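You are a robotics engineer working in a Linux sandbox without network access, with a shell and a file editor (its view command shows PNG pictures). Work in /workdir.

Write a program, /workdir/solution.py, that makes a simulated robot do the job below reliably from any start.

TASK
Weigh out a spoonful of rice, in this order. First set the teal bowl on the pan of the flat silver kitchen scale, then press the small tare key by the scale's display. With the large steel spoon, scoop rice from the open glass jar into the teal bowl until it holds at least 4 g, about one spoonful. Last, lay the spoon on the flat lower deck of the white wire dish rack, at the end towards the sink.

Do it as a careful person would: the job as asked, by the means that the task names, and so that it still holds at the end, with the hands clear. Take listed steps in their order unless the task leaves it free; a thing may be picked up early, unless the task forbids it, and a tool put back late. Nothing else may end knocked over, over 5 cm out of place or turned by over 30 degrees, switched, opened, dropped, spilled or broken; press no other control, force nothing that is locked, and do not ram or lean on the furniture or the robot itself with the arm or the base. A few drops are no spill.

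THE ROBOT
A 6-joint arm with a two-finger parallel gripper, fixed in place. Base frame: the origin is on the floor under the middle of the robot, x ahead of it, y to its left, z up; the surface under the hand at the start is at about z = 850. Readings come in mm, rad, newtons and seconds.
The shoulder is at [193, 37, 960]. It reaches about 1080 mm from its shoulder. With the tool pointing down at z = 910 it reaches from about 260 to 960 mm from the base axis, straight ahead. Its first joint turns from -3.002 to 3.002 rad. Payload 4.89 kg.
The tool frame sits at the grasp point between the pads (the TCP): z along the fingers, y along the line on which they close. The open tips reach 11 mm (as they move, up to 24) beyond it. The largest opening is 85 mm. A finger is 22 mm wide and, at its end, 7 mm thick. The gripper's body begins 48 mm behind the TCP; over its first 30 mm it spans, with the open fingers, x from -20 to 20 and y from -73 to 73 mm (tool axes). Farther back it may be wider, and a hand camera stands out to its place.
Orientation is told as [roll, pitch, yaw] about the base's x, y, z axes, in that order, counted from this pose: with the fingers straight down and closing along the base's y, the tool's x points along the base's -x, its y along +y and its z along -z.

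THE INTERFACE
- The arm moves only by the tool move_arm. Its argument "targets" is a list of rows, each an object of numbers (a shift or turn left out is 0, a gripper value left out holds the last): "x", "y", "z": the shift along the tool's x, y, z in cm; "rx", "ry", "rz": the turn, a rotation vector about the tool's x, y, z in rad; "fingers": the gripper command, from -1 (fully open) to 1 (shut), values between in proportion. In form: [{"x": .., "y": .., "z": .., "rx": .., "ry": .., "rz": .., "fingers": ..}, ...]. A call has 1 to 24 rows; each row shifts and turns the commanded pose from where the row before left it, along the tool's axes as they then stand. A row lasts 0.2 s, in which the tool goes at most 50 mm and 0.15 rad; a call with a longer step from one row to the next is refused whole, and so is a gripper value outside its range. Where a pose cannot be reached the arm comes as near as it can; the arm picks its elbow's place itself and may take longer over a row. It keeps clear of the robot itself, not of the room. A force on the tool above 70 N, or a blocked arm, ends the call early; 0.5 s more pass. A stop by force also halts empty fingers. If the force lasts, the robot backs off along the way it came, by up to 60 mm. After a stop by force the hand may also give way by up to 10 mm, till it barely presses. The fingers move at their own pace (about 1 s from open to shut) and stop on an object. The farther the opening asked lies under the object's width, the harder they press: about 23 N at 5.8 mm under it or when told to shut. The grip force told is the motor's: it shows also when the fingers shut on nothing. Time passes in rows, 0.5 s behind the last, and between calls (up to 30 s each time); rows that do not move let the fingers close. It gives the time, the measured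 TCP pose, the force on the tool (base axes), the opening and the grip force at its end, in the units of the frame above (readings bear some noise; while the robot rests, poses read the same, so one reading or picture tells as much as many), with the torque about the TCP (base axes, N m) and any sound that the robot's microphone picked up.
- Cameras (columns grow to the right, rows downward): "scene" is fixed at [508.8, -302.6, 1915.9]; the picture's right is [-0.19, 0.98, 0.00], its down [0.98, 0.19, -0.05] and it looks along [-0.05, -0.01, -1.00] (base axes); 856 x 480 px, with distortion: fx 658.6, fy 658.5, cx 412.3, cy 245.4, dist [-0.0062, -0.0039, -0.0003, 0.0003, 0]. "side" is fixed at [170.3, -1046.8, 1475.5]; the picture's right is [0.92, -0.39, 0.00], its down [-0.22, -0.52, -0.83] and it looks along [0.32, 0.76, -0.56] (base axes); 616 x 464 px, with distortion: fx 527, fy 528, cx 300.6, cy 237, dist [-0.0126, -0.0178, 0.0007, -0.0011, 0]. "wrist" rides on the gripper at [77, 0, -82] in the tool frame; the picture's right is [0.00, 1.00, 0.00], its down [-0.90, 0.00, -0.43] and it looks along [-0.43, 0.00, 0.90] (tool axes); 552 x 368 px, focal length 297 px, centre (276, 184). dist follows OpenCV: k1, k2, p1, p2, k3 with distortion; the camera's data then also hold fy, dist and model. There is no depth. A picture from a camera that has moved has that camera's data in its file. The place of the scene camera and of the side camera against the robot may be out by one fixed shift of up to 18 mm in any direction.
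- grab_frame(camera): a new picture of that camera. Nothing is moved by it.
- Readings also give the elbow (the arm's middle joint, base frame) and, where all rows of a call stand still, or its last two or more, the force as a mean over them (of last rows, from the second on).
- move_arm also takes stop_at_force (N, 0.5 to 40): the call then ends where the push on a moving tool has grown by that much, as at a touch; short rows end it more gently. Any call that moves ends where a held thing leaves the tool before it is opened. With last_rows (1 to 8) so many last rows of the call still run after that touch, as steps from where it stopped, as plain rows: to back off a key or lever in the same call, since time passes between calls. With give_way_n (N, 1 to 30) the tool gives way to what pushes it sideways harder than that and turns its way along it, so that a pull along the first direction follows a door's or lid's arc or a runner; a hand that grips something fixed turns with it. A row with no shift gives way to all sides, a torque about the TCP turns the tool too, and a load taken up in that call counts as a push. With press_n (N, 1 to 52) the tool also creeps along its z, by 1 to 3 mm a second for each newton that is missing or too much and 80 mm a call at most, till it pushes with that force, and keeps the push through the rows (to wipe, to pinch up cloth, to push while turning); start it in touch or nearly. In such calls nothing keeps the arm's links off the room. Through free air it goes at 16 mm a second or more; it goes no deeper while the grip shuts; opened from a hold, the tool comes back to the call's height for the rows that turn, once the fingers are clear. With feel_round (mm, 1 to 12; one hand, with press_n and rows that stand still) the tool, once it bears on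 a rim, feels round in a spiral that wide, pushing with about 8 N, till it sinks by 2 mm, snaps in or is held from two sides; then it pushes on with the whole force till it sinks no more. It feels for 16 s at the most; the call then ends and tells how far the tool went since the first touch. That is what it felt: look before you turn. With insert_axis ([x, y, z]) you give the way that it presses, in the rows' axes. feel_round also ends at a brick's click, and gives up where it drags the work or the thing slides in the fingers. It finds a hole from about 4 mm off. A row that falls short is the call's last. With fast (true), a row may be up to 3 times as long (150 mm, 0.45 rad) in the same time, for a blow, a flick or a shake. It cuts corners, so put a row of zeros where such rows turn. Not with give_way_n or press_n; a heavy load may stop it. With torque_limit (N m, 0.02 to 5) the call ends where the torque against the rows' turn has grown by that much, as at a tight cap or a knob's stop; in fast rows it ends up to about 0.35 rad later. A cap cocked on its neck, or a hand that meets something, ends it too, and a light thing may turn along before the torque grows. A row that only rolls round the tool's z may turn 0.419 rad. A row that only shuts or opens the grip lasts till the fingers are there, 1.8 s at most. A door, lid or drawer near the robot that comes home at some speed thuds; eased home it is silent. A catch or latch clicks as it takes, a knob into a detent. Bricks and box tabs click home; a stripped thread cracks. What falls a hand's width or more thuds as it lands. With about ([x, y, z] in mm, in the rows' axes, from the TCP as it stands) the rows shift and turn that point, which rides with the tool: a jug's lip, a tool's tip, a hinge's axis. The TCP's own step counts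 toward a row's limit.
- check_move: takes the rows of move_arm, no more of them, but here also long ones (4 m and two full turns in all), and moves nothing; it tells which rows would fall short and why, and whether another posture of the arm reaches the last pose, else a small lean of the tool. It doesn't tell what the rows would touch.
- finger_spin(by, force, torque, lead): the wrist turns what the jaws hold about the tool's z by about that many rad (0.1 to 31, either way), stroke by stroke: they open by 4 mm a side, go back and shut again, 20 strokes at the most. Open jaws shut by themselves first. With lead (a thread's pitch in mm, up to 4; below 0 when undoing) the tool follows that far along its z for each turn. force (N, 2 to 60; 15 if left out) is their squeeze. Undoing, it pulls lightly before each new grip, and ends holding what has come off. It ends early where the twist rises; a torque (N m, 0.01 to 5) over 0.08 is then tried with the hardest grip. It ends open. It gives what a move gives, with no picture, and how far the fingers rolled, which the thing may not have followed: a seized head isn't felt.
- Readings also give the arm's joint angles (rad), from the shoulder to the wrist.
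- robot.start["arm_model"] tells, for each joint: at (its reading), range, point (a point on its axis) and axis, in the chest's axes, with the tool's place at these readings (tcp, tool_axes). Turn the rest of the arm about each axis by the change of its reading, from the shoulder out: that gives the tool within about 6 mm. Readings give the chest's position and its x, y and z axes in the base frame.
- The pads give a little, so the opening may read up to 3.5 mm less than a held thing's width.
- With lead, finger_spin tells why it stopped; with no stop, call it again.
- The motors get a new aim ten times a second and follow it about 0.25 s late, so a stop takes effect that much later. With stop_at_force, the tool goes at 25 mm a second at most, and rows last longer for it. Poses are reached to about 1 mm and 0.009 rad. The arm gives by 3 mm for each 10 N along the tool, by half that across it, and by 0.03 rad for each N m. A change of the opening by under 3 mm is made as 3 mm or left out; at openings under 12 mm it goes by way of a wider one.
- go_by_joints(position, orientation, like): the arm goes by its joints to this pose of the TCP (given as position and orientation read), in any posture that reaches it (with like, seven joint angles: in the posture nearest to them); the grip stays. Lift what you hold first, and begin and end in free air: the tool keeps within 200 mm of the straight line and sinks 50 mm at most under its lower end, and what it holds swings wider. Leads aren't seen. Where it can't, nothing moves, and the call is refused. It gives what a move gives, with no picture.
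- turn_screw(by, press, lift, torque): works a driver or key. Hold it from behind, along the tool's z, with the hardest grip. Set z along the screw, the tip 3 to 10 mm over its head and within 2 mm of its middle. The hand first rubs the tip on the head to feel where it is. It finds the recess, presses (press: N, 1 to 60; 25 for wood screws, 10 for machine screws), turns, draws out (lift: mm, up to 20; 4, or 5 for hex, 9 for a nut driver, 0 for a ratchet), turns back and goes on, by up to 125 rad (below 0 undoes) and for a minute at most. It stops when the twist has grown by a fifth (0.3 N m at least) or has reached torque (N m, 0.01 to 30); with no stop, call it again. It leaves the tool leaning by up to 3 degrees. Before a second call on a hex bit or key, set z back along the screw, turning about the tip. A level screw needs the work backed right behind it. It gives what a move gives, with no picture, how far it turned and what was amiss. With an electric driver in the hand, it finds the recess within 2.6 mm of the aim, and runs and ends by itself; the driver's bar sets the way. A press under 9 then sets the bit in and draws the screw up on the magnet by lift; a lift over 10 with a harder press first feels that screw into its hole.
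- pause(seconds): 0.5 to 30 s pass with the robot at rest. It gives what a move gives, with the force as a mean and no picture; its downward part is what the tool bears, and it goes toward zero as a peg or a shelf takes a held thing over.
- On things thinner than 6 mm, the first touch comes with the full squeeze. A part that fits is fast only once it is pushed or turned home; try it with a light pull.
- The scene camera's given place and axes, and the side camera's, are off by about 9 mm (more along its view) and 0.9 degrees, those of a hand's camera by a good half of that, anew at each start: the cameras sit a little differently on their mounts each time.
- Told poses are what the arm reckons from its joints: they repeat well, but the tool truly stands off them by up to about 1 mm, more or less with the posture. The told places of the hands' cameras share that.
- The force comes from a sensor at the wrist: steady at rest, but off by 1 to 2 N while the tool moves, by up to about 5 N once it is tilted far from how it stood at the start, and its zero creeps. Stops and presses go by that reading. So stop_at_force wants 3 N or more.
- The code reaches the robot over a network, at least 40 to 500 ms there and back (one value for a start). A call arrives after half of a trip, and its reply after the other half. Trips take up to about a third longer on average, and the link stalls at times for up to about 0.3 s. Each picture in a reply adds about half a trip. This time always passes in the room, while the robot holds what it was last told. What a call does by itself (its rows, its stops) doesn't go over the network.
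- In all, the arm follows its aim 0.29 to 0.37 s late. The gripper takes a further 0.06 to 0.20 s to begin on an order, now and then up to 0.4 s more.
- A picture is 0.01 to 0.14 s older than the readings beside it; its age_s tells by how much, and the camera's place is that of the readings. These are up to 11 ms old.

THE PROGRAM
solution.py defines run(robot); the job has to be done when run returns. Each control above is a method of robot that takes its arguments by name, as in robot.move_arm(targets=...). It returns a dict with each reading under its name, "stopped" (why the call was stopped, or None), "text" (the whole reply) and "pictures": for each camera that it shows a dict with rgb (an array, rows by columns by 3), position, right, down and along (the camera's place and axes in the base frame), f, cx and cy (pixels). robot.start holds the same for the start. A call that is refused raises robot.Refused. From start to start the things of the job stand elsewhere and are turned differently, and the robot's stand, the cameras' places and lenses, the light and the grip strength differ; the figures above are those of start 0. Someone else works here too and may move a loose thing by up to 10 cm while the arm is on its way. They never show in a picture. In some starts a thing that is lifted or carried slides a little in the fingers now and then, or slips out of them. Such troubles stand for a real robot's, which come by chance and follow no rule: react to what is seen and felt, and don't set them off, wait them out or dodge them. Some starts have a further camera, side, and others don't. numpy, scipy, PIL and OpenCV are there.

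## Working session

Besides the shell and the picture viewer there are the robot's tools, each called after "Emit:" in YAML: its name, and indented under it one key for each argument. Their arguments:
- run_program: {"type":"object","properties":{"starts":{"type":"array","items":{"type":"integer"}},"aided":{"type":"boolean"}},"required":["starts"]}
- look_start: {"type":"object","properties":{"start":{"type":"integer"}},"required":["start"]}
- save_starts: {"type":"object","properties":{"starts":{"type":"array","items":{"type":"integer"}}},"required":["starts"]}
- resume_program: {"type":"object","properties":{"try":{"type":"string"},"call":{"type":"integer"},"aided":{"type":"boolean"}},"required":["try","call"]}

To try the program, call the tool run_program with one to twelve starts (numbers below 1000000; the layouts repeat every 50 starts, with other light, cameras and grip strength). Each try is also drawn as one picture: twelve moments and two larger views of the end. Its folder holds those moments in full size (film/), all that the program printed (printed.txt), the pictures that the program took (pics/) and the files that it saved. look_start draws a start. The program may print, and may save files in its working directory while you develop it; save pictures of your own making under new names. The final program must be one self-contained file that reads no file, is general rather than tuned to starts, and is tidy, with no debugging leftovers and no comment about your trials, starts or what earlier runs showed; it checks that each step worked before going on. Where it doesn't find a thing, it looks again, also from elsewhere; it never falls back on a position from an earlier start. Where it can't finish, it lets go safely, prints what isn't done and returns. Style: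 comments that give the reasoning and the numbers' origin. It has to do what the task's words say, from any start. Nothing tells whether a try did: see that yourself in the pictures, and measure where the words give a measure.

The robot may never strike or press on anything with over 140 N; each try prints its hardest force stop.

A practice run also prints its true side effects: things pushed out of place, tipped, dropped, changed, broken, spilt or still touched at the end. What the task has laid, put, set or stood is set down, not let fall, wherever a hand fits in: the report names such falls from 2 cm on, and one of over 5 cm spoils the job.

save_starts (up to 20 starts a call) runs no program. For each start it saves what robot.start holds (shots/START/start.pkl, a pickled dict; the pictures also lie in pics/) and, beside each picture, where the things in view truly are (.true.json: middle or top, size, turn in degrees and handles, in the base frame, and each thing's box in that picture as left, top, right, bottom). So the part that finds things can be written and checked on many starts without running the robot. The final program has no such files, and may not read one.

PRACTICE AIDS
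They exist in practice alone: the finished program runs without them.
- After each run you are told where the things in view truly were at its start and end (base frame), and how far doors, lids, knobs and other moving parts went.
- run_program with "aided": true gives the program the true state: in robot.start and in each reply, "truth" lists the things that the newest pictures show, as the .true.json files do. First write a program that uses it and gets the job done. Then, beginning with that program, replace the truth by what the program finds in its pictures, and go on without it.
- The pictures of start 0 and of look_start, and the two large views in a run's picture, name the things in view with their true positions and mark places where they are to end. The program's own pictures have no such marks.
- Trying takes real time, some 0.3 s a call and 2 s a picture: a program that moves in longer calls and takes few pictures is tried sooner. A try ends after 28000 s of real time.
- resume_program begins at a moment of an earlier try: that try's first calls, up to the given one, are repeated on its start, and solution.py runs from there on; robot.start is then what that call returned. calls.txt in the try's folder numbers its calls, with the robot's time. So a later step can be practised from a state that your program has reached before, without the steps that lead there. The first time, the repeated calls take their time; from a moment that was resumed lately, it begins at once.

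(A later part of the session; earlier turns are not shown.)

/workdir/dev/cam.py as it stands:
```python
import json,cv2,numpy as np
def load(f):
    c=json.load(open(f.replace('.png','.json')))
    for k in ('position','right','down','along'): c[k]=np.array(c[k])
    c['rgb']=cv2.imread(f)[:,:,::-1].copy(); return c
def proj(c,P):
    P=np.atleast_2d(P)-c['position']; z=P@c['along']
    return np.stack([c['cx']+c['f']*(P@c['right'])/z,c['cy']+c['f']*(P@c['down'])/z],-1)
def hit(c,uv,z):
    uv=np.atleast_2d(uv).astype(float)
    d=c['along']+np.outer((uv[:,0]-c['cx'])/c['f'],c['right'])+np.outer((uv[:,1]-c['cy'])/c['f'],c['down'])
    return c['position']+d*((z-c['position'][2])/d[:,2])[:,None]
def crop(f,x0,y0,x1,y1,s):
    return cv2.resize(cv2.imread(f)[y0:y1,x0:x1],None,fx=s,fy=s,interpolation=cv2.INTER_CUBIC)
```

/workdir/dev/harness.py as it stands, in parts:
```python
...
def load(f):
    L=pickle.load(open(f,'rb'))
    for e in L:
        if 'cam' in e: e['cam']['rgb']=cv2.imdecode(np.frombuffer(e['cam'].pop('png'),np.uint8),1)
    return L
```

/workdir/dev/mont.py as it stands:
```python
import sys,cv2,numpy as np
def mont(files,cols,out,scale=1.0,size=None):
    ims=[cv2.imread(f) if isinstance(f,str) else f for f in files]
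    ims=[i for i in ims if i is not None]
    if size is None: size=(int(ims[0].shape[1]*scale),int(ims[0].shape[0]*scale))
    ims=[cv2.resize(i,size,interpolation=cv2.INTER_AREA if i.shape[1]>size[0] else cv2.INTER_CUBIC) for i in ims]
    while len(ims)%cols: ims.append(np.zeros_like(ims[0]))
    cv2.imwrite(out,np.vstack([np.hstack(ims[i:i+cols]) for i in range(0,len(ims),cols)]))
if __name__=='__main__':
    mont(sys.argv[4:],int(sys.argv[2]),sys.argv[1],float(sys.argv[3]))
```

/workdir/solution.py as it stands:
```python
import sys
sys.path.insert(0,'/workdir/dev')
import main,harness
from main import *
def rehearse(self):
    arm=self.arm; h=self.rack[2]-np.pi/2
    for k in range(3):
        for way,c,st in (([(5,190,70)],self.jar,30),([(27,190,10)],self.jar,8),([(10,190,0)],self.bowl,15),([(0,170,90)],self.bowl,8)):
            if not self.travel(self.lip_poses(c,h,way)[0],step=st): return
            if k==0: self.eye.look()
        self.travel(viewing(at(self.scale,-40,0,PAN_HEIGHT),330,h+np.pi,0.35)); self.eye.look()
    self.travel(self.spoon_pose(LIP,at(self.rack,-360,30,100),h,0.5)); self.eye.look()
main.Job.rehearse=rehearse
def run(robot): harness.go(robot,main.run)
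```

```bash
cd /workdir/dev; cat src/d_job.py
```

```text
# ---------------------------------------------------------------- the job

class Job:
    def __init__(self, robot):
        self.arm = Arm(robot)
        self.eye = Eye(robot, self.arm)
        self.scale = self.rack = self.jar = self.bowl = self.spoon = None       # last seen places
        self.held = None                # 'bowl' or 'spoon'
        self.seat = None                # origin and axes of the held thing, in the tool's frame

    # ---- keeping clear

    def load_balls(self, pose):
        """Balls that cover what the hand holds."""
        if self.held is None:
            return np.zeros((0, 4))
        if self.held == 'spoon':
            balls = np.array([(x, 0, 3, 7) for x in range(-88, 40, 21)] + [(58, 0, 4, 18), (77, 0, 4, 18)])
        else:
            balls = np.array([(*(r * towards(a))[:2], z, 12) for a in np.arange(12) * np.pi / 6
                              for r, z in ((57, 49), (48, 28), (28, 11))])
        origin, axes = self.seat
        return np.c_[pose[:3] + (origin + balls[:, :3] @ axes.T) @ axes_of(pose).T, balls[:, 3]]

    def gaps(self, balls, ignore=()):
        """Each ball's distance from the furniture and from the things that stand about."""
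        points = within(self.rack, balls[:, :3])[:, None]
        outside = np.maximum(0, np.maximum(FURNITURE[..., 0] - points, points - FURNITURE[..., 1]))
        gap = np.linalg.norm(outside, axis=2).min(axis=1)
        standing = {'jar': (self.jar, JAR_RADIUS, JAR_HEIGHT),
                    'bowl': (self.bowl, BOWL_RADIUS, BOWL_HEIGHT + PAN_HEIGHT)}
        for name, (place, radius, height) in standing.items():
            if place is not None and name not in ignore and name != self.held:
                beside = np.hypot(*(balls[:, :2] - place[:2]).T) - radius
                over = balls[:, 2] - COUNTER - height
                gap = np.minimum(gap, np.hypot(np.maximum(beside, 0), np.maximum(over, 0)))
        return gap - balls[:, 3]

    def clearance(self, poses, opening=None, ignore=(), load=False):
        """The least room that the arm has at these poses; below 0 also where it can't stand so."""
        least = np.inf
        for pose in poses:
            if not self.arm.posture(pose)[1]:
                return -100.0
            balls = self.arm.balls(pose, self.arm.opening if opening is None else opening)
            over_counter = (balls[8:, 2] - balls[8:, 3]).min() - COUNTER        # fingers may touch it
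            if load:
                balls = np.vstack([balls, self.load_balls(pose)])
            least = min(least, over_counter + 10, self.gaps(balls, ignore).min())
        return least

    def travel(self, goal, **pace):
        """Go to a pose in free air, by the lowest way that leaves room. False if a load was lost."""
        start, goal = self.arm.pose, self.arm.unwound(goal)
        wanted = min(30.0, self.clearance([start, goal], load=True) - 1)
        options = []
        for height in (0, 150, 200, 240, 280, 330):
            way = [raised(p, max(0.0, COUNTER + height - p[2])) for p in (start, goal)] + [goal]
            poses = [p for a, b in zip([start] + way, way) for p in between(a, b, 30, 0.15)]
            options.append((min(self.clearance(poses, load=True), wanted), way))
            if options[-1][0] >= max(wanted, 0):
                break
        room, way = max(options, key=lambda option: option[0])
        if room < min(wanted, 0):
            raise Stuck('there is no free way for the arm')
        if self.arm.move(*way, **pace) and np.linalg.norm(self.arm.pose[:3] - goal[:3]) < 10:
            return True
        if self.held and not self.holding():
            return False
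        raise Stuck('the arm was stopped on its way: %s' % self.arm.reply['stopped'])

    def holding(self):
        """Whether something is still between the shut fingers: rim and handle are 6 mm or more."""
        if self.held and self.arm.opening < 2.5:
            self.held = None
        return self.held is not None

    # ---- finding things

    def look_at(self, target, distance=370.0, yaw=0.0, pitch=0.35):
        self.travel(viewing(target, distance, self.scale[2] + yaw, pitch))
        return self.eye.look()

    def survey(self):
        """Find the scale, calibrate the camera from views around it, then find the rest."""
        arm, eye = self.arm, self.eye
        # So close to its base and so high, the hand is clear of the room whichever way it faces.
        first = np.arctan2(arm.pose[1], arm.pose[0])
        for bearing in first + np.array([0, -0.6, 0.6, -1.2, 1.2]):
            arm.move(np.r_[420 * towards(bearing) + (COUNTER + 340) * UP, 0, -0.05, bearing])
            self.scale = eye.find_scale(eye.look())
            if self.scale is not None:
                break
        else:
            raise Stuck('the scale is nowhere in sight')
        self.rack = np.r_[at(self.scale, *RACK_FROM_SCALE)[:2], self.scale[2]]
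        # Quarter turns of the hand either way tell a shift of the camera from a tilt.
        views = [self.look_at(at(self.scale, x, y), 380, yaw, pitch) for x, y, yaw, pitch in (
            (-40, 100, -1.4, 0.0), (-30, 30, 0, 0.35), (-40, 200, 1.4, 0.1), (-30, 290, 0, 0.35))]
        rack_views = [self.look_at(at(self.rack, -50, y, 70), 430, 0, -0.3) for y in (-60, 60)]
        eye.calibrate(views + rack_views)
        self.scale = self.search('scale', eye.find_scale, self.scale, views[1])
        self.jar = self.search('jar', eye.find_jar, None, views[3])
        for y in (-150, 150, None):
            rack = eye.find_rack(rack_views, self.rack)
            if rack is not None:
                break
            if y is None:
                raise Stuck('the dish rack is nowhere in sight')
            rack_views.append(self.look_at(at(self.rack, -50, y, 70), 430, 0, -0.3))
        self.rack = rack

    def search(self, name, find, near, view=None):
        """Look for a thing in a given view, then over its last place, then all along the worktop."""
        found = None if view is None else find(view)
        targets = [] if near is None else [(at(np.r_[near[:2], 0]), 0.0)]
        targets += [(at(self.rack, -330, y), yaw) for y, yaw in (
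            (300, 0.0), (50, 0.0), (-200, 0.0), (-80, 1.2), (200, 1.2))]
        for target, yaw in targets:
            if found is not None:
                break
            found = find(self.look_at(target, 380, yaw))
        if found is None:
            raise Stuck('the %s is nowhere in sight' % name)
        return found

    def close_in(self, find, place, pose_for, hover):
        """Hover by a thing till a fresh picture shows it where it was thought to be, then give
        its place and the pose for it. None if it has gone or can't be reached."""
        for _ in range(4):
            pose = pose_for(place)
            if pose is None or not self.travel(hover(pose)):
                return None
            seen = find(self.eye.look(), place)
            if seen is None:
                return None
            settled, place = flat_distance(seen, place) < 6, seen
            if settled:
                pose = pose_for(place)
                return None if pose is None else (place, pose)
        return None

    # ---- the bowl

    def pinch_pose(self, foot, side):
        """Pinching the bowl's wall from one side. The wall flares by 0.3 rad and is 63 mm from the
        bowl's axis at 53 mm height; the pads lie flat on it, so the bowl hangs level."""
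        axes = turned(0.3, 0, side + np.pi / 2) @ FINGERS_DOWN
        return pose_with(axes, np.zeros(3), foot + 63 * towards(side) + 53 * UP)

    def best_pinch(self, foot):
        """The pinch from the side away from the sink, or the nearest to it that has room."""
        options = []
        for swing in (0, 0.5, -0.5, 1.0, -1.0, 1.5, -1.5, 2.0, -2.0):
            pose = self.pinch_pose(foot, self.scale[2] - np.pi / 2 + swing)
            options.append((min(25, self.clearance([pose, backed(pose, 70)], 42, ['bowl'])), pose))
        room, pose = max(options, key=lambda option: option[0])
        return pose if room > 3 else None

    def bowl_foot(self, place):
        on_scale = np.all(np.abs(within(self.scale, at(np.r_[place[:2], 0]))[:2] - (-18, 0)) < (110, 85))
        return at(np.r_[place[:2], 0], height=PAN_HEIGHT * on_scale)

    def take_bowl(self):
        arm, eye = self.arm, self.eye
        arm.open_to(42)
        near = self.close_in(eye.find_bowl, self.bowl, lambda place: self.best_pinch(self.bowl_foot(place)),
                             lambda pose: backed(pose, 70))
        if near is None:
            return False
        self.bowl, pose = near
        arm.move(backed(pose, 45))
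        if not arm.touch(pose, 5, 5):
            seen = eye.find_bowl(eye.look(), self.bowl)
            if seen is not None and flat_distance(seen, self.bowl) < 8:
                arm.shut()
                self.held = 'bowl'
                if self.holding():
                    axes = axes_of(arm.pose)
                    self.seat = axes.T @ (self.bowl_foot(self.bowl) - arm.pose[:3]), axes.T
                    return True
                arm.open_to(42)
        arm.move(backed(arm.pose, 80), step=20)
        return False

    def still_seated(self):
        """Look how the held thing sits in the fingers now."""
        if self.holding():
            seat = self.eye.find_in_hand(self.eye.look(), self.held, self.seat)
            self.seat = self.seat if seat is None else seat
            return seat is not None
        return False

    def carry_bowl(self):
        arm = self.arm
        arm.move(raised(arm.pose, 30), step=15)
        if not self.holding():
            return
        self.still_seated()
        pan = at(self.scale, height=PAN_HEIGHT)
        pinch = self.best_pinch(pan)
        if pinch is None:
            raise Stuck('there is no room for the hand by the scale')
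        if not self.travel(raised(pinch, 45), step=30):
            return
        self.still_seated()
        origin, axes = self.seat
        tool = axes_of(arm.pose)
        level = Rotation.align_vectors([UP], [tool @ axes[:, 2]])[0].as_matrix() @ tool
        down = pose_with(level, origin, pan)
        if arm.move(raised(down, 12), step=12):
            arm.touch(raised(down, -10))
        self.held, self.bowl = None, pan[:2]
        arm.open_to(36)
        arm.move(backed(arm.pose, 70), step=20)

    def set_bowl(self):
        for _ in range(6):
            self.bowl = self.search('teal bowl', self.eye.find_bowl, self.bowl)
            if flat_distance(self.bowl, self.scale) < 20:
                return
            if self.take_bowl():
                self.carry_bowl()
                if self.arm.opening < 30:
                    self.arm.open_to(42)
        raise Stuck('the bowl would not get onto the pan')

    # ---- the scale

    def read_scale(self):
        for y, yaw in ((0, 0.0), (-20, 0.5), (20, -0.5)):
            view = self.look_at(at(self.scale, DISPLAY_AT[0] + 15, y, PAN_HEIGHT), 230, yaw, 0.2)
            self.scale = self.search('scale', self.eye.find_scale, self.scale, view)
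            grams = self.eye.read_display(view, self.scale)
            if grams is not None:
                return grams
        raise Stuck("the scale's display can't be read")

    def tare(self):
        arm = self.arm
        arm.shut()

        def on_key(place):
            return pose_with(turned(yaw=place[2]) @ FINGERS_DOWN, TIP * UP, at(place, *KEY_AT, KEY_HEIGHT))

        if self.read_scale() <= 0:
            raise Stuck("the scale doesn't feel the bowl")
        for force in (8, 12, 20, 30, 40):
            near = self.close_in(self.eye.find_scale, self.scale, on_key, lambda pose: raised(pose, 70))
            if near is not None:
                self.scale, pose = near
                arm.move(raised(pose, 8), step=20)
                arm.touch(raised(pose, -4 - 0.3 * force), force, 1)     # the arm gives 0.3 mm a newton
                arm.move(raised(pose, 70), step=20)
            if self.read_scale() == 0:
                return
        raise Stuck("the scale won't go to zero")

    # ---- the spoon

    def handle_pose(self, place, grip):
        """Taking the lying spoon, with the tips' heel on the worktop. A grip is how far the hand
        leans back from the spoon's lip, and where along the spoon it holds."""
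        lean, along = grip
        for swing in (0, 0.15, -0.15):      # past the last joint's stop; the fingers will square it
            pose = pose_with(turned(0, lean, place[2] + swing + np.pi) @ FINGERS_DOWN, HEEL, at(place, along))
            if self.arm.posture(pose)[1]:
                break
        return pose

    def grip_room(self, place, grip):
        if within(self.rack, at(place, grip[1]))[0] < COUNTER_EDGE + 20:
            return -100.0
        pose = self.handle_pose(place, grip)
        return self.clearance([pose, raised(pose, 40), raised(pose, 80)], 26)

    def take_spoon(self, grip):
        arm, eye = self.arm, self.eye
        arm.open_to(26)
        near = self.close_in(eye.find_spoon, self.spoon,
                             lambda place: self.handle_pose(place, grip) if self.grip_room(place, grip) > 5 else None,
                             lambda pose: raised(pose, 40))
        if near is None:
            return False
        self.spoon, pose = near
        arm.move(raised(pose, 10), step=15)
        # The handle is 2 mm thick, so the tips feel for the worktop and shut just over it.
        if arm.touch(raised(pose, -6), 4, 1.5) and abs(arm.pose[2] - pose[2]) < 3:
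            seen = eye.find_spoon(eye.look(), self.spoon)
            if seen is not None and flat_distance(at(seen, grip[1]), at(self.spoon, grip[1])) < 5:
                arm.move(raised(arm.pose, 0.3))
                arm.shut()
                self.held = 'spoon'
                if self.holding():
                    axes = turned(pitch=-grip[0]) @ np.diag([1.0, -1.0, -1.0])
                    self.seat = HEEL - grip[1] * axes[:, 0], axes
                    arm.move(raised(arm.pose, 40), step=10)
                    if self.holding():
                        self.still_seated()
                        return True
                arm.open_to(26)
        arm.move(raised(arm.pose, 40), step=15)
        return False

    def spoon_pose(self, point, goal, heading, dip=0.0, roll=0.0):
        """The pose that brings a point of the held spoon to the goal, at this heading and dip."""
        origin, axes = self.seat
        return pose_with(turned(roll, dip, heading) @ axes.T, origin + axes @ point, goal)

    def lay_spoon(self, place, height, hover, roll=0.0):
        """Set the held spoon down flat and let go. False if it was lost before."""
        arm = self.arm

        def down():
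            return self.spoon_pose(np.zeros(3), at(place, height=height), place[2], 0, roll)

        if not self.travel(raised(down(), hover), step=30):
            return False
        self.still_seated()
        if not (self.holding() and arm.move(raised(down(), hover), raised(down(), 10), step=15)):
            return False
        arm.touch(raised(down(), -10), 3.5, 1.5)
        arm.move(raised(arm.pose, 0.5))
        self.held, self.spoon = None, place
        arm.open_to(24)
        arm.move(raised(arm.pose, hover), step=15)
        return True

    def resting_place(self, grip):
        """A bare place near the worktop's front where the spoon can be laid and taken with this grip."""
        options = []
        for y, swing, x in itertools.product((110, 80, 140, 50), (0.3, 0, 0.6), (70, 95)):
            place = np.r_[at(self.rack, COUNTER_EDGE + x, y)[:2], self.rack[2] - np.pi / 2 + swing]
            pose = self.spoon_pose(np.zeros(3), at(place), place[2])
            room = min(self.grip_room(place, grip), self.clearance([pose, raised(pose, 40)], 24, load=True))
            options.append((min(room, 18), place))
        room, place = max(options, key=lambda option: option[0])
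        if room < 5:
            raise Stuck('there is no room to lay the spoon down')
        return place

    def hold_spoon(self, grip):
        """Get the spoon into the fingers with this grip, by way of the worktop where need be."""
        for _ in range(8):
            if self.holding():
                self.lay_spoon(self.resting_place(grip), 0, 40)
            self.spoon = self.search('spoon', self.eye.find_spoon, self.spoon)
            self.jar = self.eye.find_jar(self.eye.last, self.jar, keep=True)
            if self.grip_room(self.spoon, grip) > 8:
                if self.take_spoon(grip):
                    return
                continue
            grips = list(itertools.product((0.3, 0.55, 0, 0.9, -0.3), (-15, -40, -64, 15)))
            self.take_spoon(max(grips, key=lambda other: min(18, self.grip_room(self.spoon, other))))
        raise Stuck('the spoon would not stay in the fingers')

    # ---- the rice

    def lip_poses(self, centre, heading, way):
        """Poses for the spoon's lip, given as (ahead of the centre, over the worktop, dip in degrees)."""
        return [self.spoon_pose(LIP, at(np.r_[centre[:2], heading], ahead, 0, height), heading, np.radians(dip))
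                for ahead, height, dip in way]

    def fill_bowl(self):
        self.hold_spoon(SCOOPING_GRIP)
        self.rehearse()

    def rack_spoon(self):
        for _ in range(3):
            self.hold_spoon(RACK_GRIP)
            options = []
            for y, x, swing in itertools.product((4, -4, 12), (-16, -23, -9), (-0.95, -0.8)):
                place = np.r_[at(self.rack, x, y)[:2], self.rack[2] + swing]
                pose = self.spoon_pose(np.zeros(3), at(place, height=DECK_HEIGHT), place[2], 0, 0.2)
                options.append((self.clearance([raised(pose, h) for h in (0, 40, 80, 130)], 24, load=True), place))
            room, place = max(options, key=lambda option: option[0])
            if room < 5:
                raise Stuck('there is no room for the hand in the rack')
            print('rack room',round(room))
            if self.lay_spoon(place, DECK_HEIGHT + 4, 150, 0.2):
                self.look_at(at(self.rack, -20, 0, DECK_HEIGHT), 400, 0, -0.2)
                return
            if self.eye.T('spoon')['centre'][2] > 890: break
        raise Stuck('the spoon would not get into the rack')


SCOOPING_GRIP = (0.97, -64.0)
RACK_GRIP = (0.1, -45.0)


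def run(robot):
    job = Job(robot)
    steps = [('looking round', job.survey), ('setting the bowl on the scale', job.set_bowl),
             ('taring', job.tare), ('scooping the rice', job.fill_bowl),
             ('laying the spoon in the rack', job.rack_spoon)]
    for done, (_, step) in enumerate(steps):
        try:
            step()
        except (Stuck, robot.Refused) as trouble:
            print('Not done: %s (%s).' % (', '.join(name for name, _ in steps[done:]), trouble))
            return
    print('Done.')
```

```bash
cd /workdir/dev; cat harness.py calib.py orth.py pm.py ll.py rel.py; ls ../shots | head -30; ls ../shots/0 ../runs/017_start8 | head -40
```

```text
"""Development wrapper: logs every call with the truth and the pictures."""
import pickle,cv2,numpy as np,inspect,time,traceback
class Spy:
    def __init__(s,robot):
        s.r=robot; s.start=robot.start; s.Refused=robot.Refused; s.log=[]; s.truth={}; s.clicked=False; s.n=0
        s.rec('start',{},robot.start)
    def rec(s,name,kw,r):
        for t in r.get('truth') or []: s.truth[t['name']+(' body' if t['name']=='dish rack' and 'top' not in t else '')]=t
        if r.get('heard') and 'click' in str(r['heard']): s.clicked=True
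        tag='/'.join(f.function for f in inspect.stack()[::-1] if f.filename.endswith(('main.py','solution.py')) and f.function not in('run','<listcomp>','<lambda>'))
        e={k:v for k,v in r.items() if k not in('pictures','truth','text','arm_model')}
        e.update(n=s.n,name=name,tag=tag,truth={k:v for k,v in s.truth.items() if k in('bowl','spoon','rice jar','kitchen scale pan','dish rack','dish rack body','lid','kitchen scale tare button')},fresh=[t['name'] for t in r.get('truth') or []],rows=len(kw.get('targets',())),opt={k:v for k,v in kw.items() if k!='targets'})
        c=(r.get('pictures') or {}).get('wrist')
        if c is not None and name!='move_arm': e['cam']=dict({k:v for k,v in c.items() if k!='rgb'},png=cv2.imencode('.png',c['rgb'])[1].tobytes())
        s.log.append(e); s.n+=1
        if r.get('heard') and 'click' not in str(r['heard']): print('HEARD',r['heard'],tag,e['n'])
        if r.get('stopped') and 'stop_at_force' not in kw: print('STOP',e['n'],tag,str(r['stopped'])[:150])
    def __getattr__(s,name):
        def f(**kw):
            r=getattr(s.r,name)(**kw); s.rec(name,kw,r); return r
        return f
    def save(s): pickle.dump(s.log,open('log.pkl','wb'))
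def go(robot,run):
    s=Spy(robot); t=time.time()
    try: run(s)
    except Exception: print(traceback.format_exc()[-900:])
    s.save(); print('calls',s.n,'pics',sum('cam' in e for e in s.log),'t',s.log[-1].get('time_s'),'real',round(time.time()-t))
def load(f):
    L=pickle.load(open(f,'rb'))
    for e in L:
        if 'cam' in e: e['cam']['rgb']=cv2.imdecode(np.frombuffer(e['cam'].pop('png'),np.uint8),1)
    return L
from kf import *
from scipy.optimize import least_squares
import itertools,time
def feats(c):
    g=cv2.cvtColor(c['rgb'],cv2.COLOR_RGB2GRAY)
    m=np.full(g.shape,255,np.uint8); m[245:,:165]=0; m[245:,375:]=0
    g=cv2.createCLAHE(3,(6,4)).apply(g)
    k,d=cv2.SIFT_create(contrastThreshold=0.02).detectAndCompute(g,m)
    uv=np.array([x.pt for x in k])
    return np.c_[(uv[:,0]-c['cx'])/c['f'],(uv[:,1]-c['cy'])/c['f'],np.ones(len(uv))],d
def axes(c): return np.stack([c['right'],c['down'],c['along']],1)
def calibrate(cams,verbose=True):
    F=[feats(c) for c in cams]; I=[];J=[];A=[];B=[]
    for i,j in itertools.combinations(range(len(cams)),2):
        for m,n in cv2.BFMatcher().knnMatch(F[i][1],F[j][1],k=2):
            if m.distance<0.8*n.distance: I.append(i);J.append(j);A.append(F[i][0][m.queryIdx]);B.append(F[j][0][m.trainIdx])
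    I,J,A,B=map(np.array,(I,J,A,B)); RR=np.array([axes(c) for c in cams]); PP=np.array([c['position'] for c in cams])
    def geo(x):
        R=RR@rotv(x[3:]); P=PP+RR@x[:3]
        a=np.einsum('nij,nj->ni',R[I],A); b=np.einsum('nij,nj->ni',R[J],B)
        a/=np.linalg.norm(a,axis=1)[:,None]; b/=np.linalg.norm(b,axis=1)[:,None]
        n=np.cross(a,b); nn=(n*n).sum(1); d=P[J]-P[I]
        s=(np.cross(d,b)*n).sum(1)/nn; t=(np.cross(d,a)*n).sum(1)/nn
        return (d*n).sum(1)/np.sqrt(nn)/np.hypot(s,t)*297,s,t,P[I]+a*s[:,None],nn
    e,s,t,X,nn=geo(np.zeros(6)); ok=(abs(e)<12)&(s>100)&(t>100)&(s<2000)&(nn>0.003)
    x=np.zeros(6)
    for sc in (3,1,0.4):
        r=least_squares(lambda x:np.r_[geo(x)[0][ok],x[:3]/10*0.3,x[3:]/0.015*0.3],x,loss='cauchy',f_scale=sc,x_scale=[1,1,1,.003,.003,.003]); x=r.x
    e,s,t,X,nn=geo(x); inl=ok&(abs(e)<1)
    C=np.linalg.inv(r.jac.T@r.jac)*0.4**2
    if verbose: print(len(e),ok.sum(),inl.sum(),x[:3].round(1),np.degrees(x[3:]).round(2),'sd',np.sqrt(np.diag(C))[:3].round(2),np.degrees(np.sqrt(np.diag(C))[3:]).round(2),'z hist',np.histogram(X[inl,2],[-50,50,800,840,846,849,852,856,862,872,1200])[0])
    return x
def fixed(c,x):
    c=dict(c); R=axes(c); c['position']=c['position']+R@x[:3]; c['right'],c['down'],c['along']=(R@rotv(x[3:])).T; return c
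if __name__=='__main__':
  for s in range(4):
    st,d=pickle.load(open(f'../runs/011_start{s}/data.pkl','rb')); t=time.time()
    x=calibrate([c for c,*_ in d[:8]]); calibrate([d[i][0] for i in (0,1,4,6,7)]); 
    key=np.array(d[-1][3]['kitchen scale tare button']['handles'][0])
    for i in (0,6):
      for c in (d[i][0],fixed(d[i][0],x)):
        uv=proj(c,key)[0]; g=cv2.GaussianBlur(cv2.cvtColor(c['rgb'],cv2.COLOR_RGB2GRAY).astype(float),(0,0),1)
        u0,v0=uv.round().astype(int); w=g[v0-16:v0+17,u0-16:u0+17]; m=(w<(w.min()+np.median(w))/2).astype(np.uint8)
        cs=max(cv2.findContours(m,cv2.RETR_EXTERNAL,cv2.CHAIN_APPROX_NONE)[0],key=lambda c:cv2.contourArea(cv2.convexHull(c))); M=cv2.moments(cv2.convexHull(cs))
        print('   ',i,(hit(c,(u0-16+M['m10']/M['m00'],v0-16+M['m01']/M['m00']),870.5)[0]-key).round(1)[:2],end='')
    print(' t',time.time()-t)
from calib import *
def ortho(c,centre,yaw,size,res):
    # columns along heading yaw, rows along heading yaw-90deg (so that it is seen from above)
    w,h=int(size[0]/res),int(size[1]/res)
    a=Rz(yaw)@[res,0,0]; b=Rz(yaw)@[0,-res,0]; o=np.array(centre)-a*(w-1)/2-b*(h-1)/2
    K=np.array([[c['f'],0,c['cx']-0.0],[0,c['f'],c['cy']-0.0],[0,0,1]])
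    H=K@axes(c).T@np.stack([a,b,o-c['position']],1)
    return cv2.warpPerspective(c['rgb'],H,(w,h),flags=cv2.INTER_CUBIC|cv2.WARP_INVERSE_MAP)
def grid(im,res,step=10):
    im=im.copy(); h,w=im.shape[:2]
    for k in range(-30,31):
        x=int(round((w-1)/2+k*step/res)); y=int(round((h-1)/2+k*step/res)); L=14 if k%5==0 else 6
        cv2.line(im,(x,0),(x,L),(255,0,0)); cv2.line(im,(x,h-L),(x,h),(255,0,0)); cv2.line(im,(0,y),(L,y),(255,0,0)); cv2.line(im,(w-L,y),(w,y),(255,0,0))
    return im
import sys,harness,cv2
from mont import mont
def pm(f,sel,out='m1.png',cols=4,scale=0.8):
    L=harness.load(f+'/log.pkl'); ims=[]
    for e in L:
        if 'cam' in e and sel(e):
            im=e['cam']['rgb'][:,:,::-1].copy(); cv2.putText(im,f"{e['n']} {e['tag'][-40:]}",(4,360),0,0.5,(0,255,255),1); ims.append(im)
    mont(ims,cols,out,scale)
if __name__=='__main__':
    a,b=int(sys.argv[2]),int(sys.argv[3]); pm(sys.argv[1],lambda e:a<=e['n']<=b,cols=int(sys.argv[4]),scale=float(sys.argv[5]))
import sys,numpy as np,harness,main as M
def show(f,a=0,b=9999,pics=False):
    L=harness.load(f+'/log.pkl'); T=L[-1]['truth']
    rack=np.r_[T['dish rack']['top'][:2],np.radians(T['dish rack']['yaw']+90)]
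    for e in L[a:b]:
        if 'position' not in e:
            if pics: print(e['n'],e['tag'],'PIC')
            continue
        s=e['truth'].get('spoon'); 
        print(e['n'],e['tag'].replace('/move',''),e['time_s'],M.within(rack,e['position']).round(),'o',e['opening'],'F',e['wrist_force'],'S' if e['stopped'] else '', 'spoon',(M.within(rack,s['centre']).round(),round(s['yaw']-np.degrees(rack[2])),s['tilt']) if s else '')
if __name__=='__main__': show(sys.argv[1],int(sys.argv[2]),int(sys.argv[3]),True)
import sys,numpy as np,harness,main as M
def rel(f):
    L=harness.load(f+'/log.pkl'); out=[]; last=None; prev={}
    for e in L:
        if 'position' not in e: continue
        pose=np.r_[e['position'],e['orientation']]; R=M.axes_of(pose)
        for n in ('bowl','spoon','rice jar','lid','kitchen scale pan'):
            t=e['truth'].get(n)
            if not t: continue
            c=np.array(t.get('centre',t.get('top'))); r=R.T@(c-pose[:3])
            held=2.5<e['opening']<14 and n==('bowl' if e['tag'].startswith('set_bowl') else 'spoon')
            if held:
                k=(n,tuple(r.round()))
                if last is None or last[0]!=n or np.abs(r-last[1]).max()>1.2: out.append(f"{e['n']}:{n[0]}{r.round(1).tolist()}t{t['tilt']}o{e['opening']}"); last=(n,r)
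            elif n in prev and np.linalg.norm(c-prev[n])>4: out.append(f"{e['n']}:MOVED {n} {(c-prev[n]).round().tolist()} {e['tag'][-30:]}")
            prev[n]=c
        if not 2.5<e['opening']<14: last=None
    print(f,max(e.get('gripper_force',0) for e in L),' '.join(out))
for f in sys.argv[1:]: rel(f)
0
1
10
11
12
13
14
15
16
17
18
19
2
3
4
5
6
7
8
9
../runs/017_start8:
calls.txt
film
film.png
log.pkl
pics
printed.txt
solution.py

../shots/0:
pics
start.pkl
```

```bash
cd /workdir/dev; python3 pm.py 017_start8 0 70 4 0.7; cat exp_scoop.py | head -80
```

```text
import sys,os
sys.path.insert(0,'/workdir/dev')
from sc import *
def run(robot):
    a=Arm(robot); T=a.truth
    out=[(36,946),(28,958),(27,970),(27,980),(27,992),(27,1007)]
    for pts in ([(5,1005,70),(5,935,70),(14,920,62),(30,912),(38,918),(38,932)],
                [(5,1005,70),(5,935,70),(14,920,62),(30,912),(38,918),(38,932)],
                [(0,1005,75),(-8,930,78),(-2,912,76),(15,908),(30,912),(38,920),(38,932)],
                [(0,1005,75),(-8,930,78),(-2,912,76),(15,908),(30,912),(38,920),(38,932)]):
        scoop(a,pts+out); pour(a)Traceback (most recent call last):
  File "/workdir/dev/pm.py", line 10, in <module>
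    a,b=int(sys.argv[2]),int(sys.argv[3]); pm(sys.argv[1],lambda e:a<=e['n']<=b,cols=int(sys.argv[4]),scale=float(sys.argv[5]))
                                           ~~^^^^^^^^^^^^^^^^^^^^^^^^^^^^^^^^^^^^^^^^^^^^^^^^^^^^^^^^^^^^^^^^^^^^^^^^^^^^^^^^^^
  File "/workdir/dev/pm.py", line 4, in pm
    L=harness.load(f+'/log.pkl'); ims=[]
  File "/workdir/dev/harness.py", line 29, in load
    L=pickle.load(open(f,'rb'))
                  ~~~~^^^^^^^^
FileNotFoundError: [Errno 2] No such file or directory: '017_start8/log.pkl'
```

```bash
cd /workdir/dev; cat kf.py mont.py; python3 pm.py ../runs/017_start8 0 75 4 0.8
```

```text
import numpy as np,pickle,cv2
from lib0 import *
from cam import *
def kframe(T):
    pan=np.array(T['kitchen scale pan']['top']); pan[2]=0
    yaw=np.radians(T['kitchen scale pan']['yaw']+90)
    V=Rz(yaw)@[1,0,0]; U=Rz(yaw)@[0,1,0]
    return pan,np.stack([U,V,Z],1),yaw
def ray(c,uv):
    d=c['along']+(uv[0]-c['cx'])/c['f']*c['right']+(uv[1]-c['cy'])/c['f']*c['down']; return c['position'],d/np.linalg.norm(d)
def tri(rays):
    A=sum(np.eye(3)-np.outer(d,d) for o,d in rays); b=sum((np.eye(3)-np.outer(d,d))@o for o,d in rays)
    p=np.linalg.solve(A,b); return p,[np.linalg.norm(np.cross(p-o,d)) for o,d in rays]
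import sys,cv2,numpy as np
def mont(files,cols,out,scale=1.0,size=None):
    ims=[cv2.imread(f) if isinstance(f,str) else f for f in files]
    ims=[i for i in ims if i is not None]
    if size is None: size=(int(ims[0].shape[1]*scale),int(ims[0].shape[0]*scale))
    ims=[cv2.resize(i,size,interpolation=cv2.INTER_AREA if i.shape[1]>size[0] else cv2.INTER_CUBIC) for i in ims]
    while len(ims)%cols: ims.append(np.zeros_like(ims[0]))
    cv2.imwrite(out,np.vstack([np.hstack(ims[i:i+cols]) for i in range(0,len(ims),cols)]))
if __name__=='__main__':
    mont(sys.argv[4:],int(sys.argv[2]),sys.argv[1],float(sys.argv[3]))
```

View /workdir/dev/m1.png

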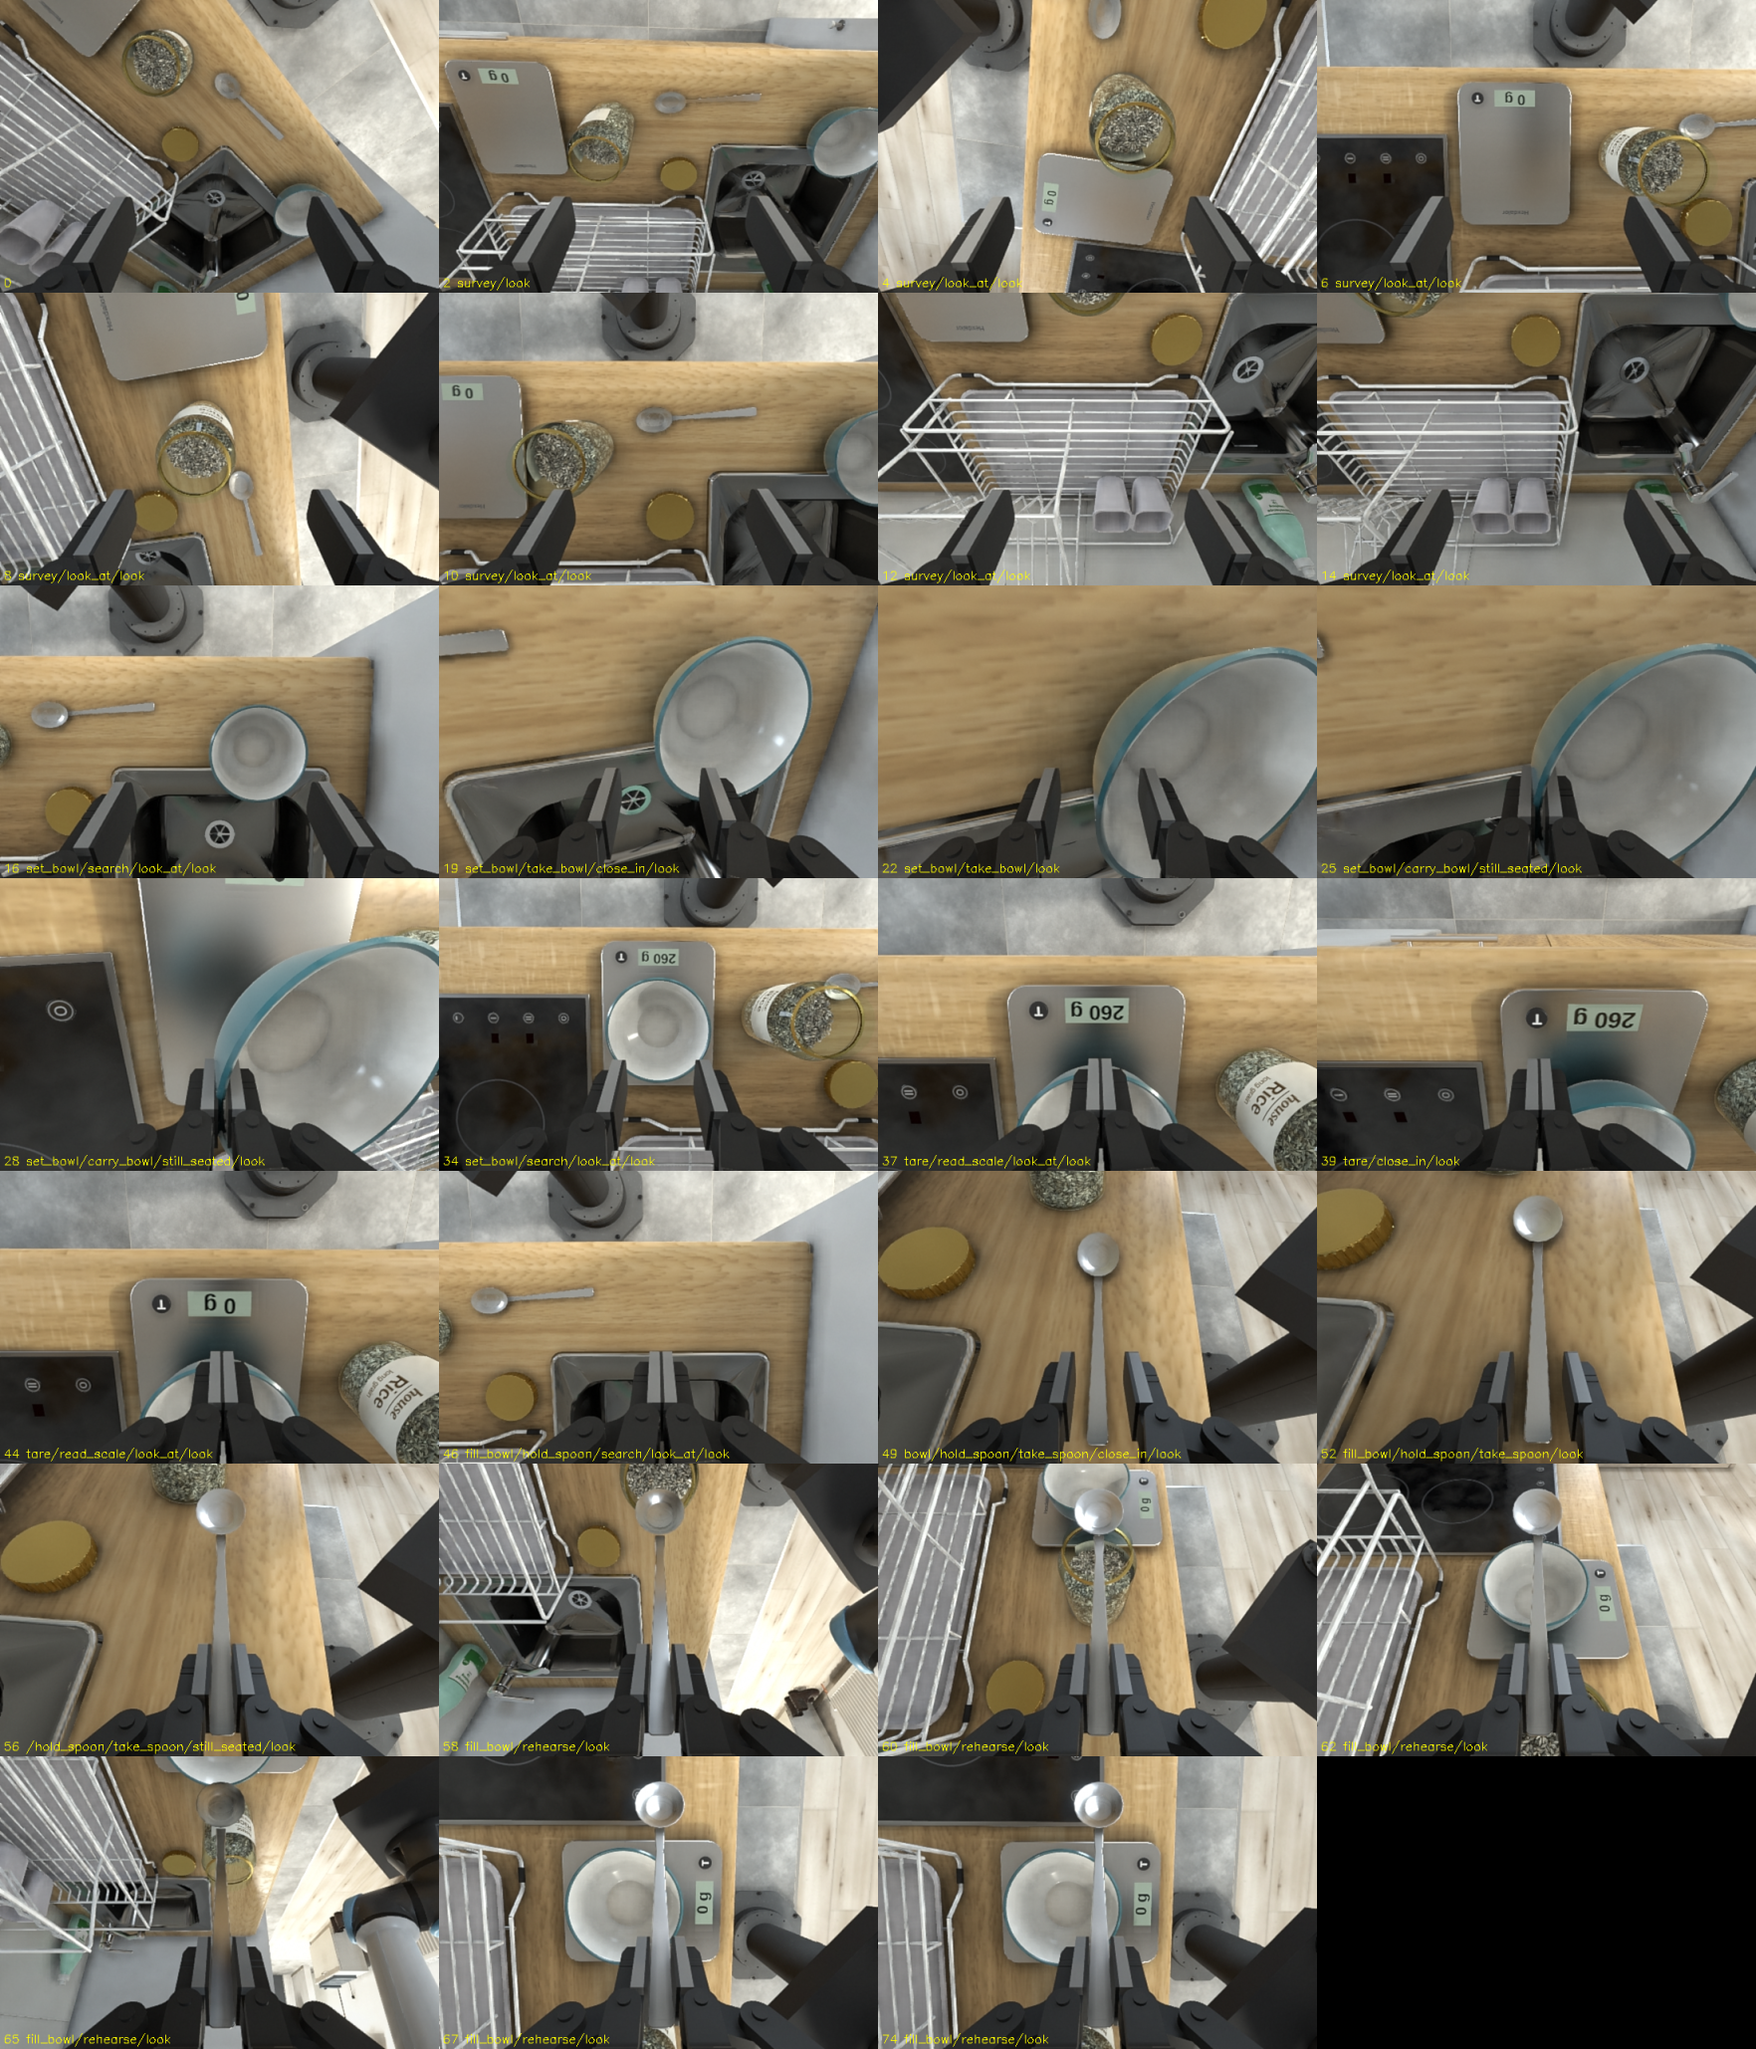

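```bash
cd /workdir/dev; cat > ds.py <<'EOF'
import harness,pickle,os,numpy as np
RUNS=['013_start0','013_start1','014_start2','014_start3','014_start4','014_start5','017_start4','017_start5','017_start6','017_start7','017_start8','017_start9']
def pics(run):
    """pictures with the pose and opening that they were taken at"""
    L=harness.load(f'/workdir/runs/{run}/log.pkl'); out=[]; last=None
    for e in L:
        if 'position' in e: last=e
        if 'cam' in e:
            e['pose']=np.r_[last['position'],last['orientation']]; e['opening']=last['opening']; e['run']=run; out.append(e)
    return out
EOF
python3 - <<'EOF'
import ds,cv2
from mont import mont
ims=[]
for r in ds.RUNS:
    if r in('017_start4','017_start5'): continue
    P=ds.pics(r)
    for k in (5,7): ims.append(P[k]['cam']['rgb'][:,:,::-1].copy())
mont(ims,4,'m1.png',0.85)
EOF
```

```text
(no output)
```

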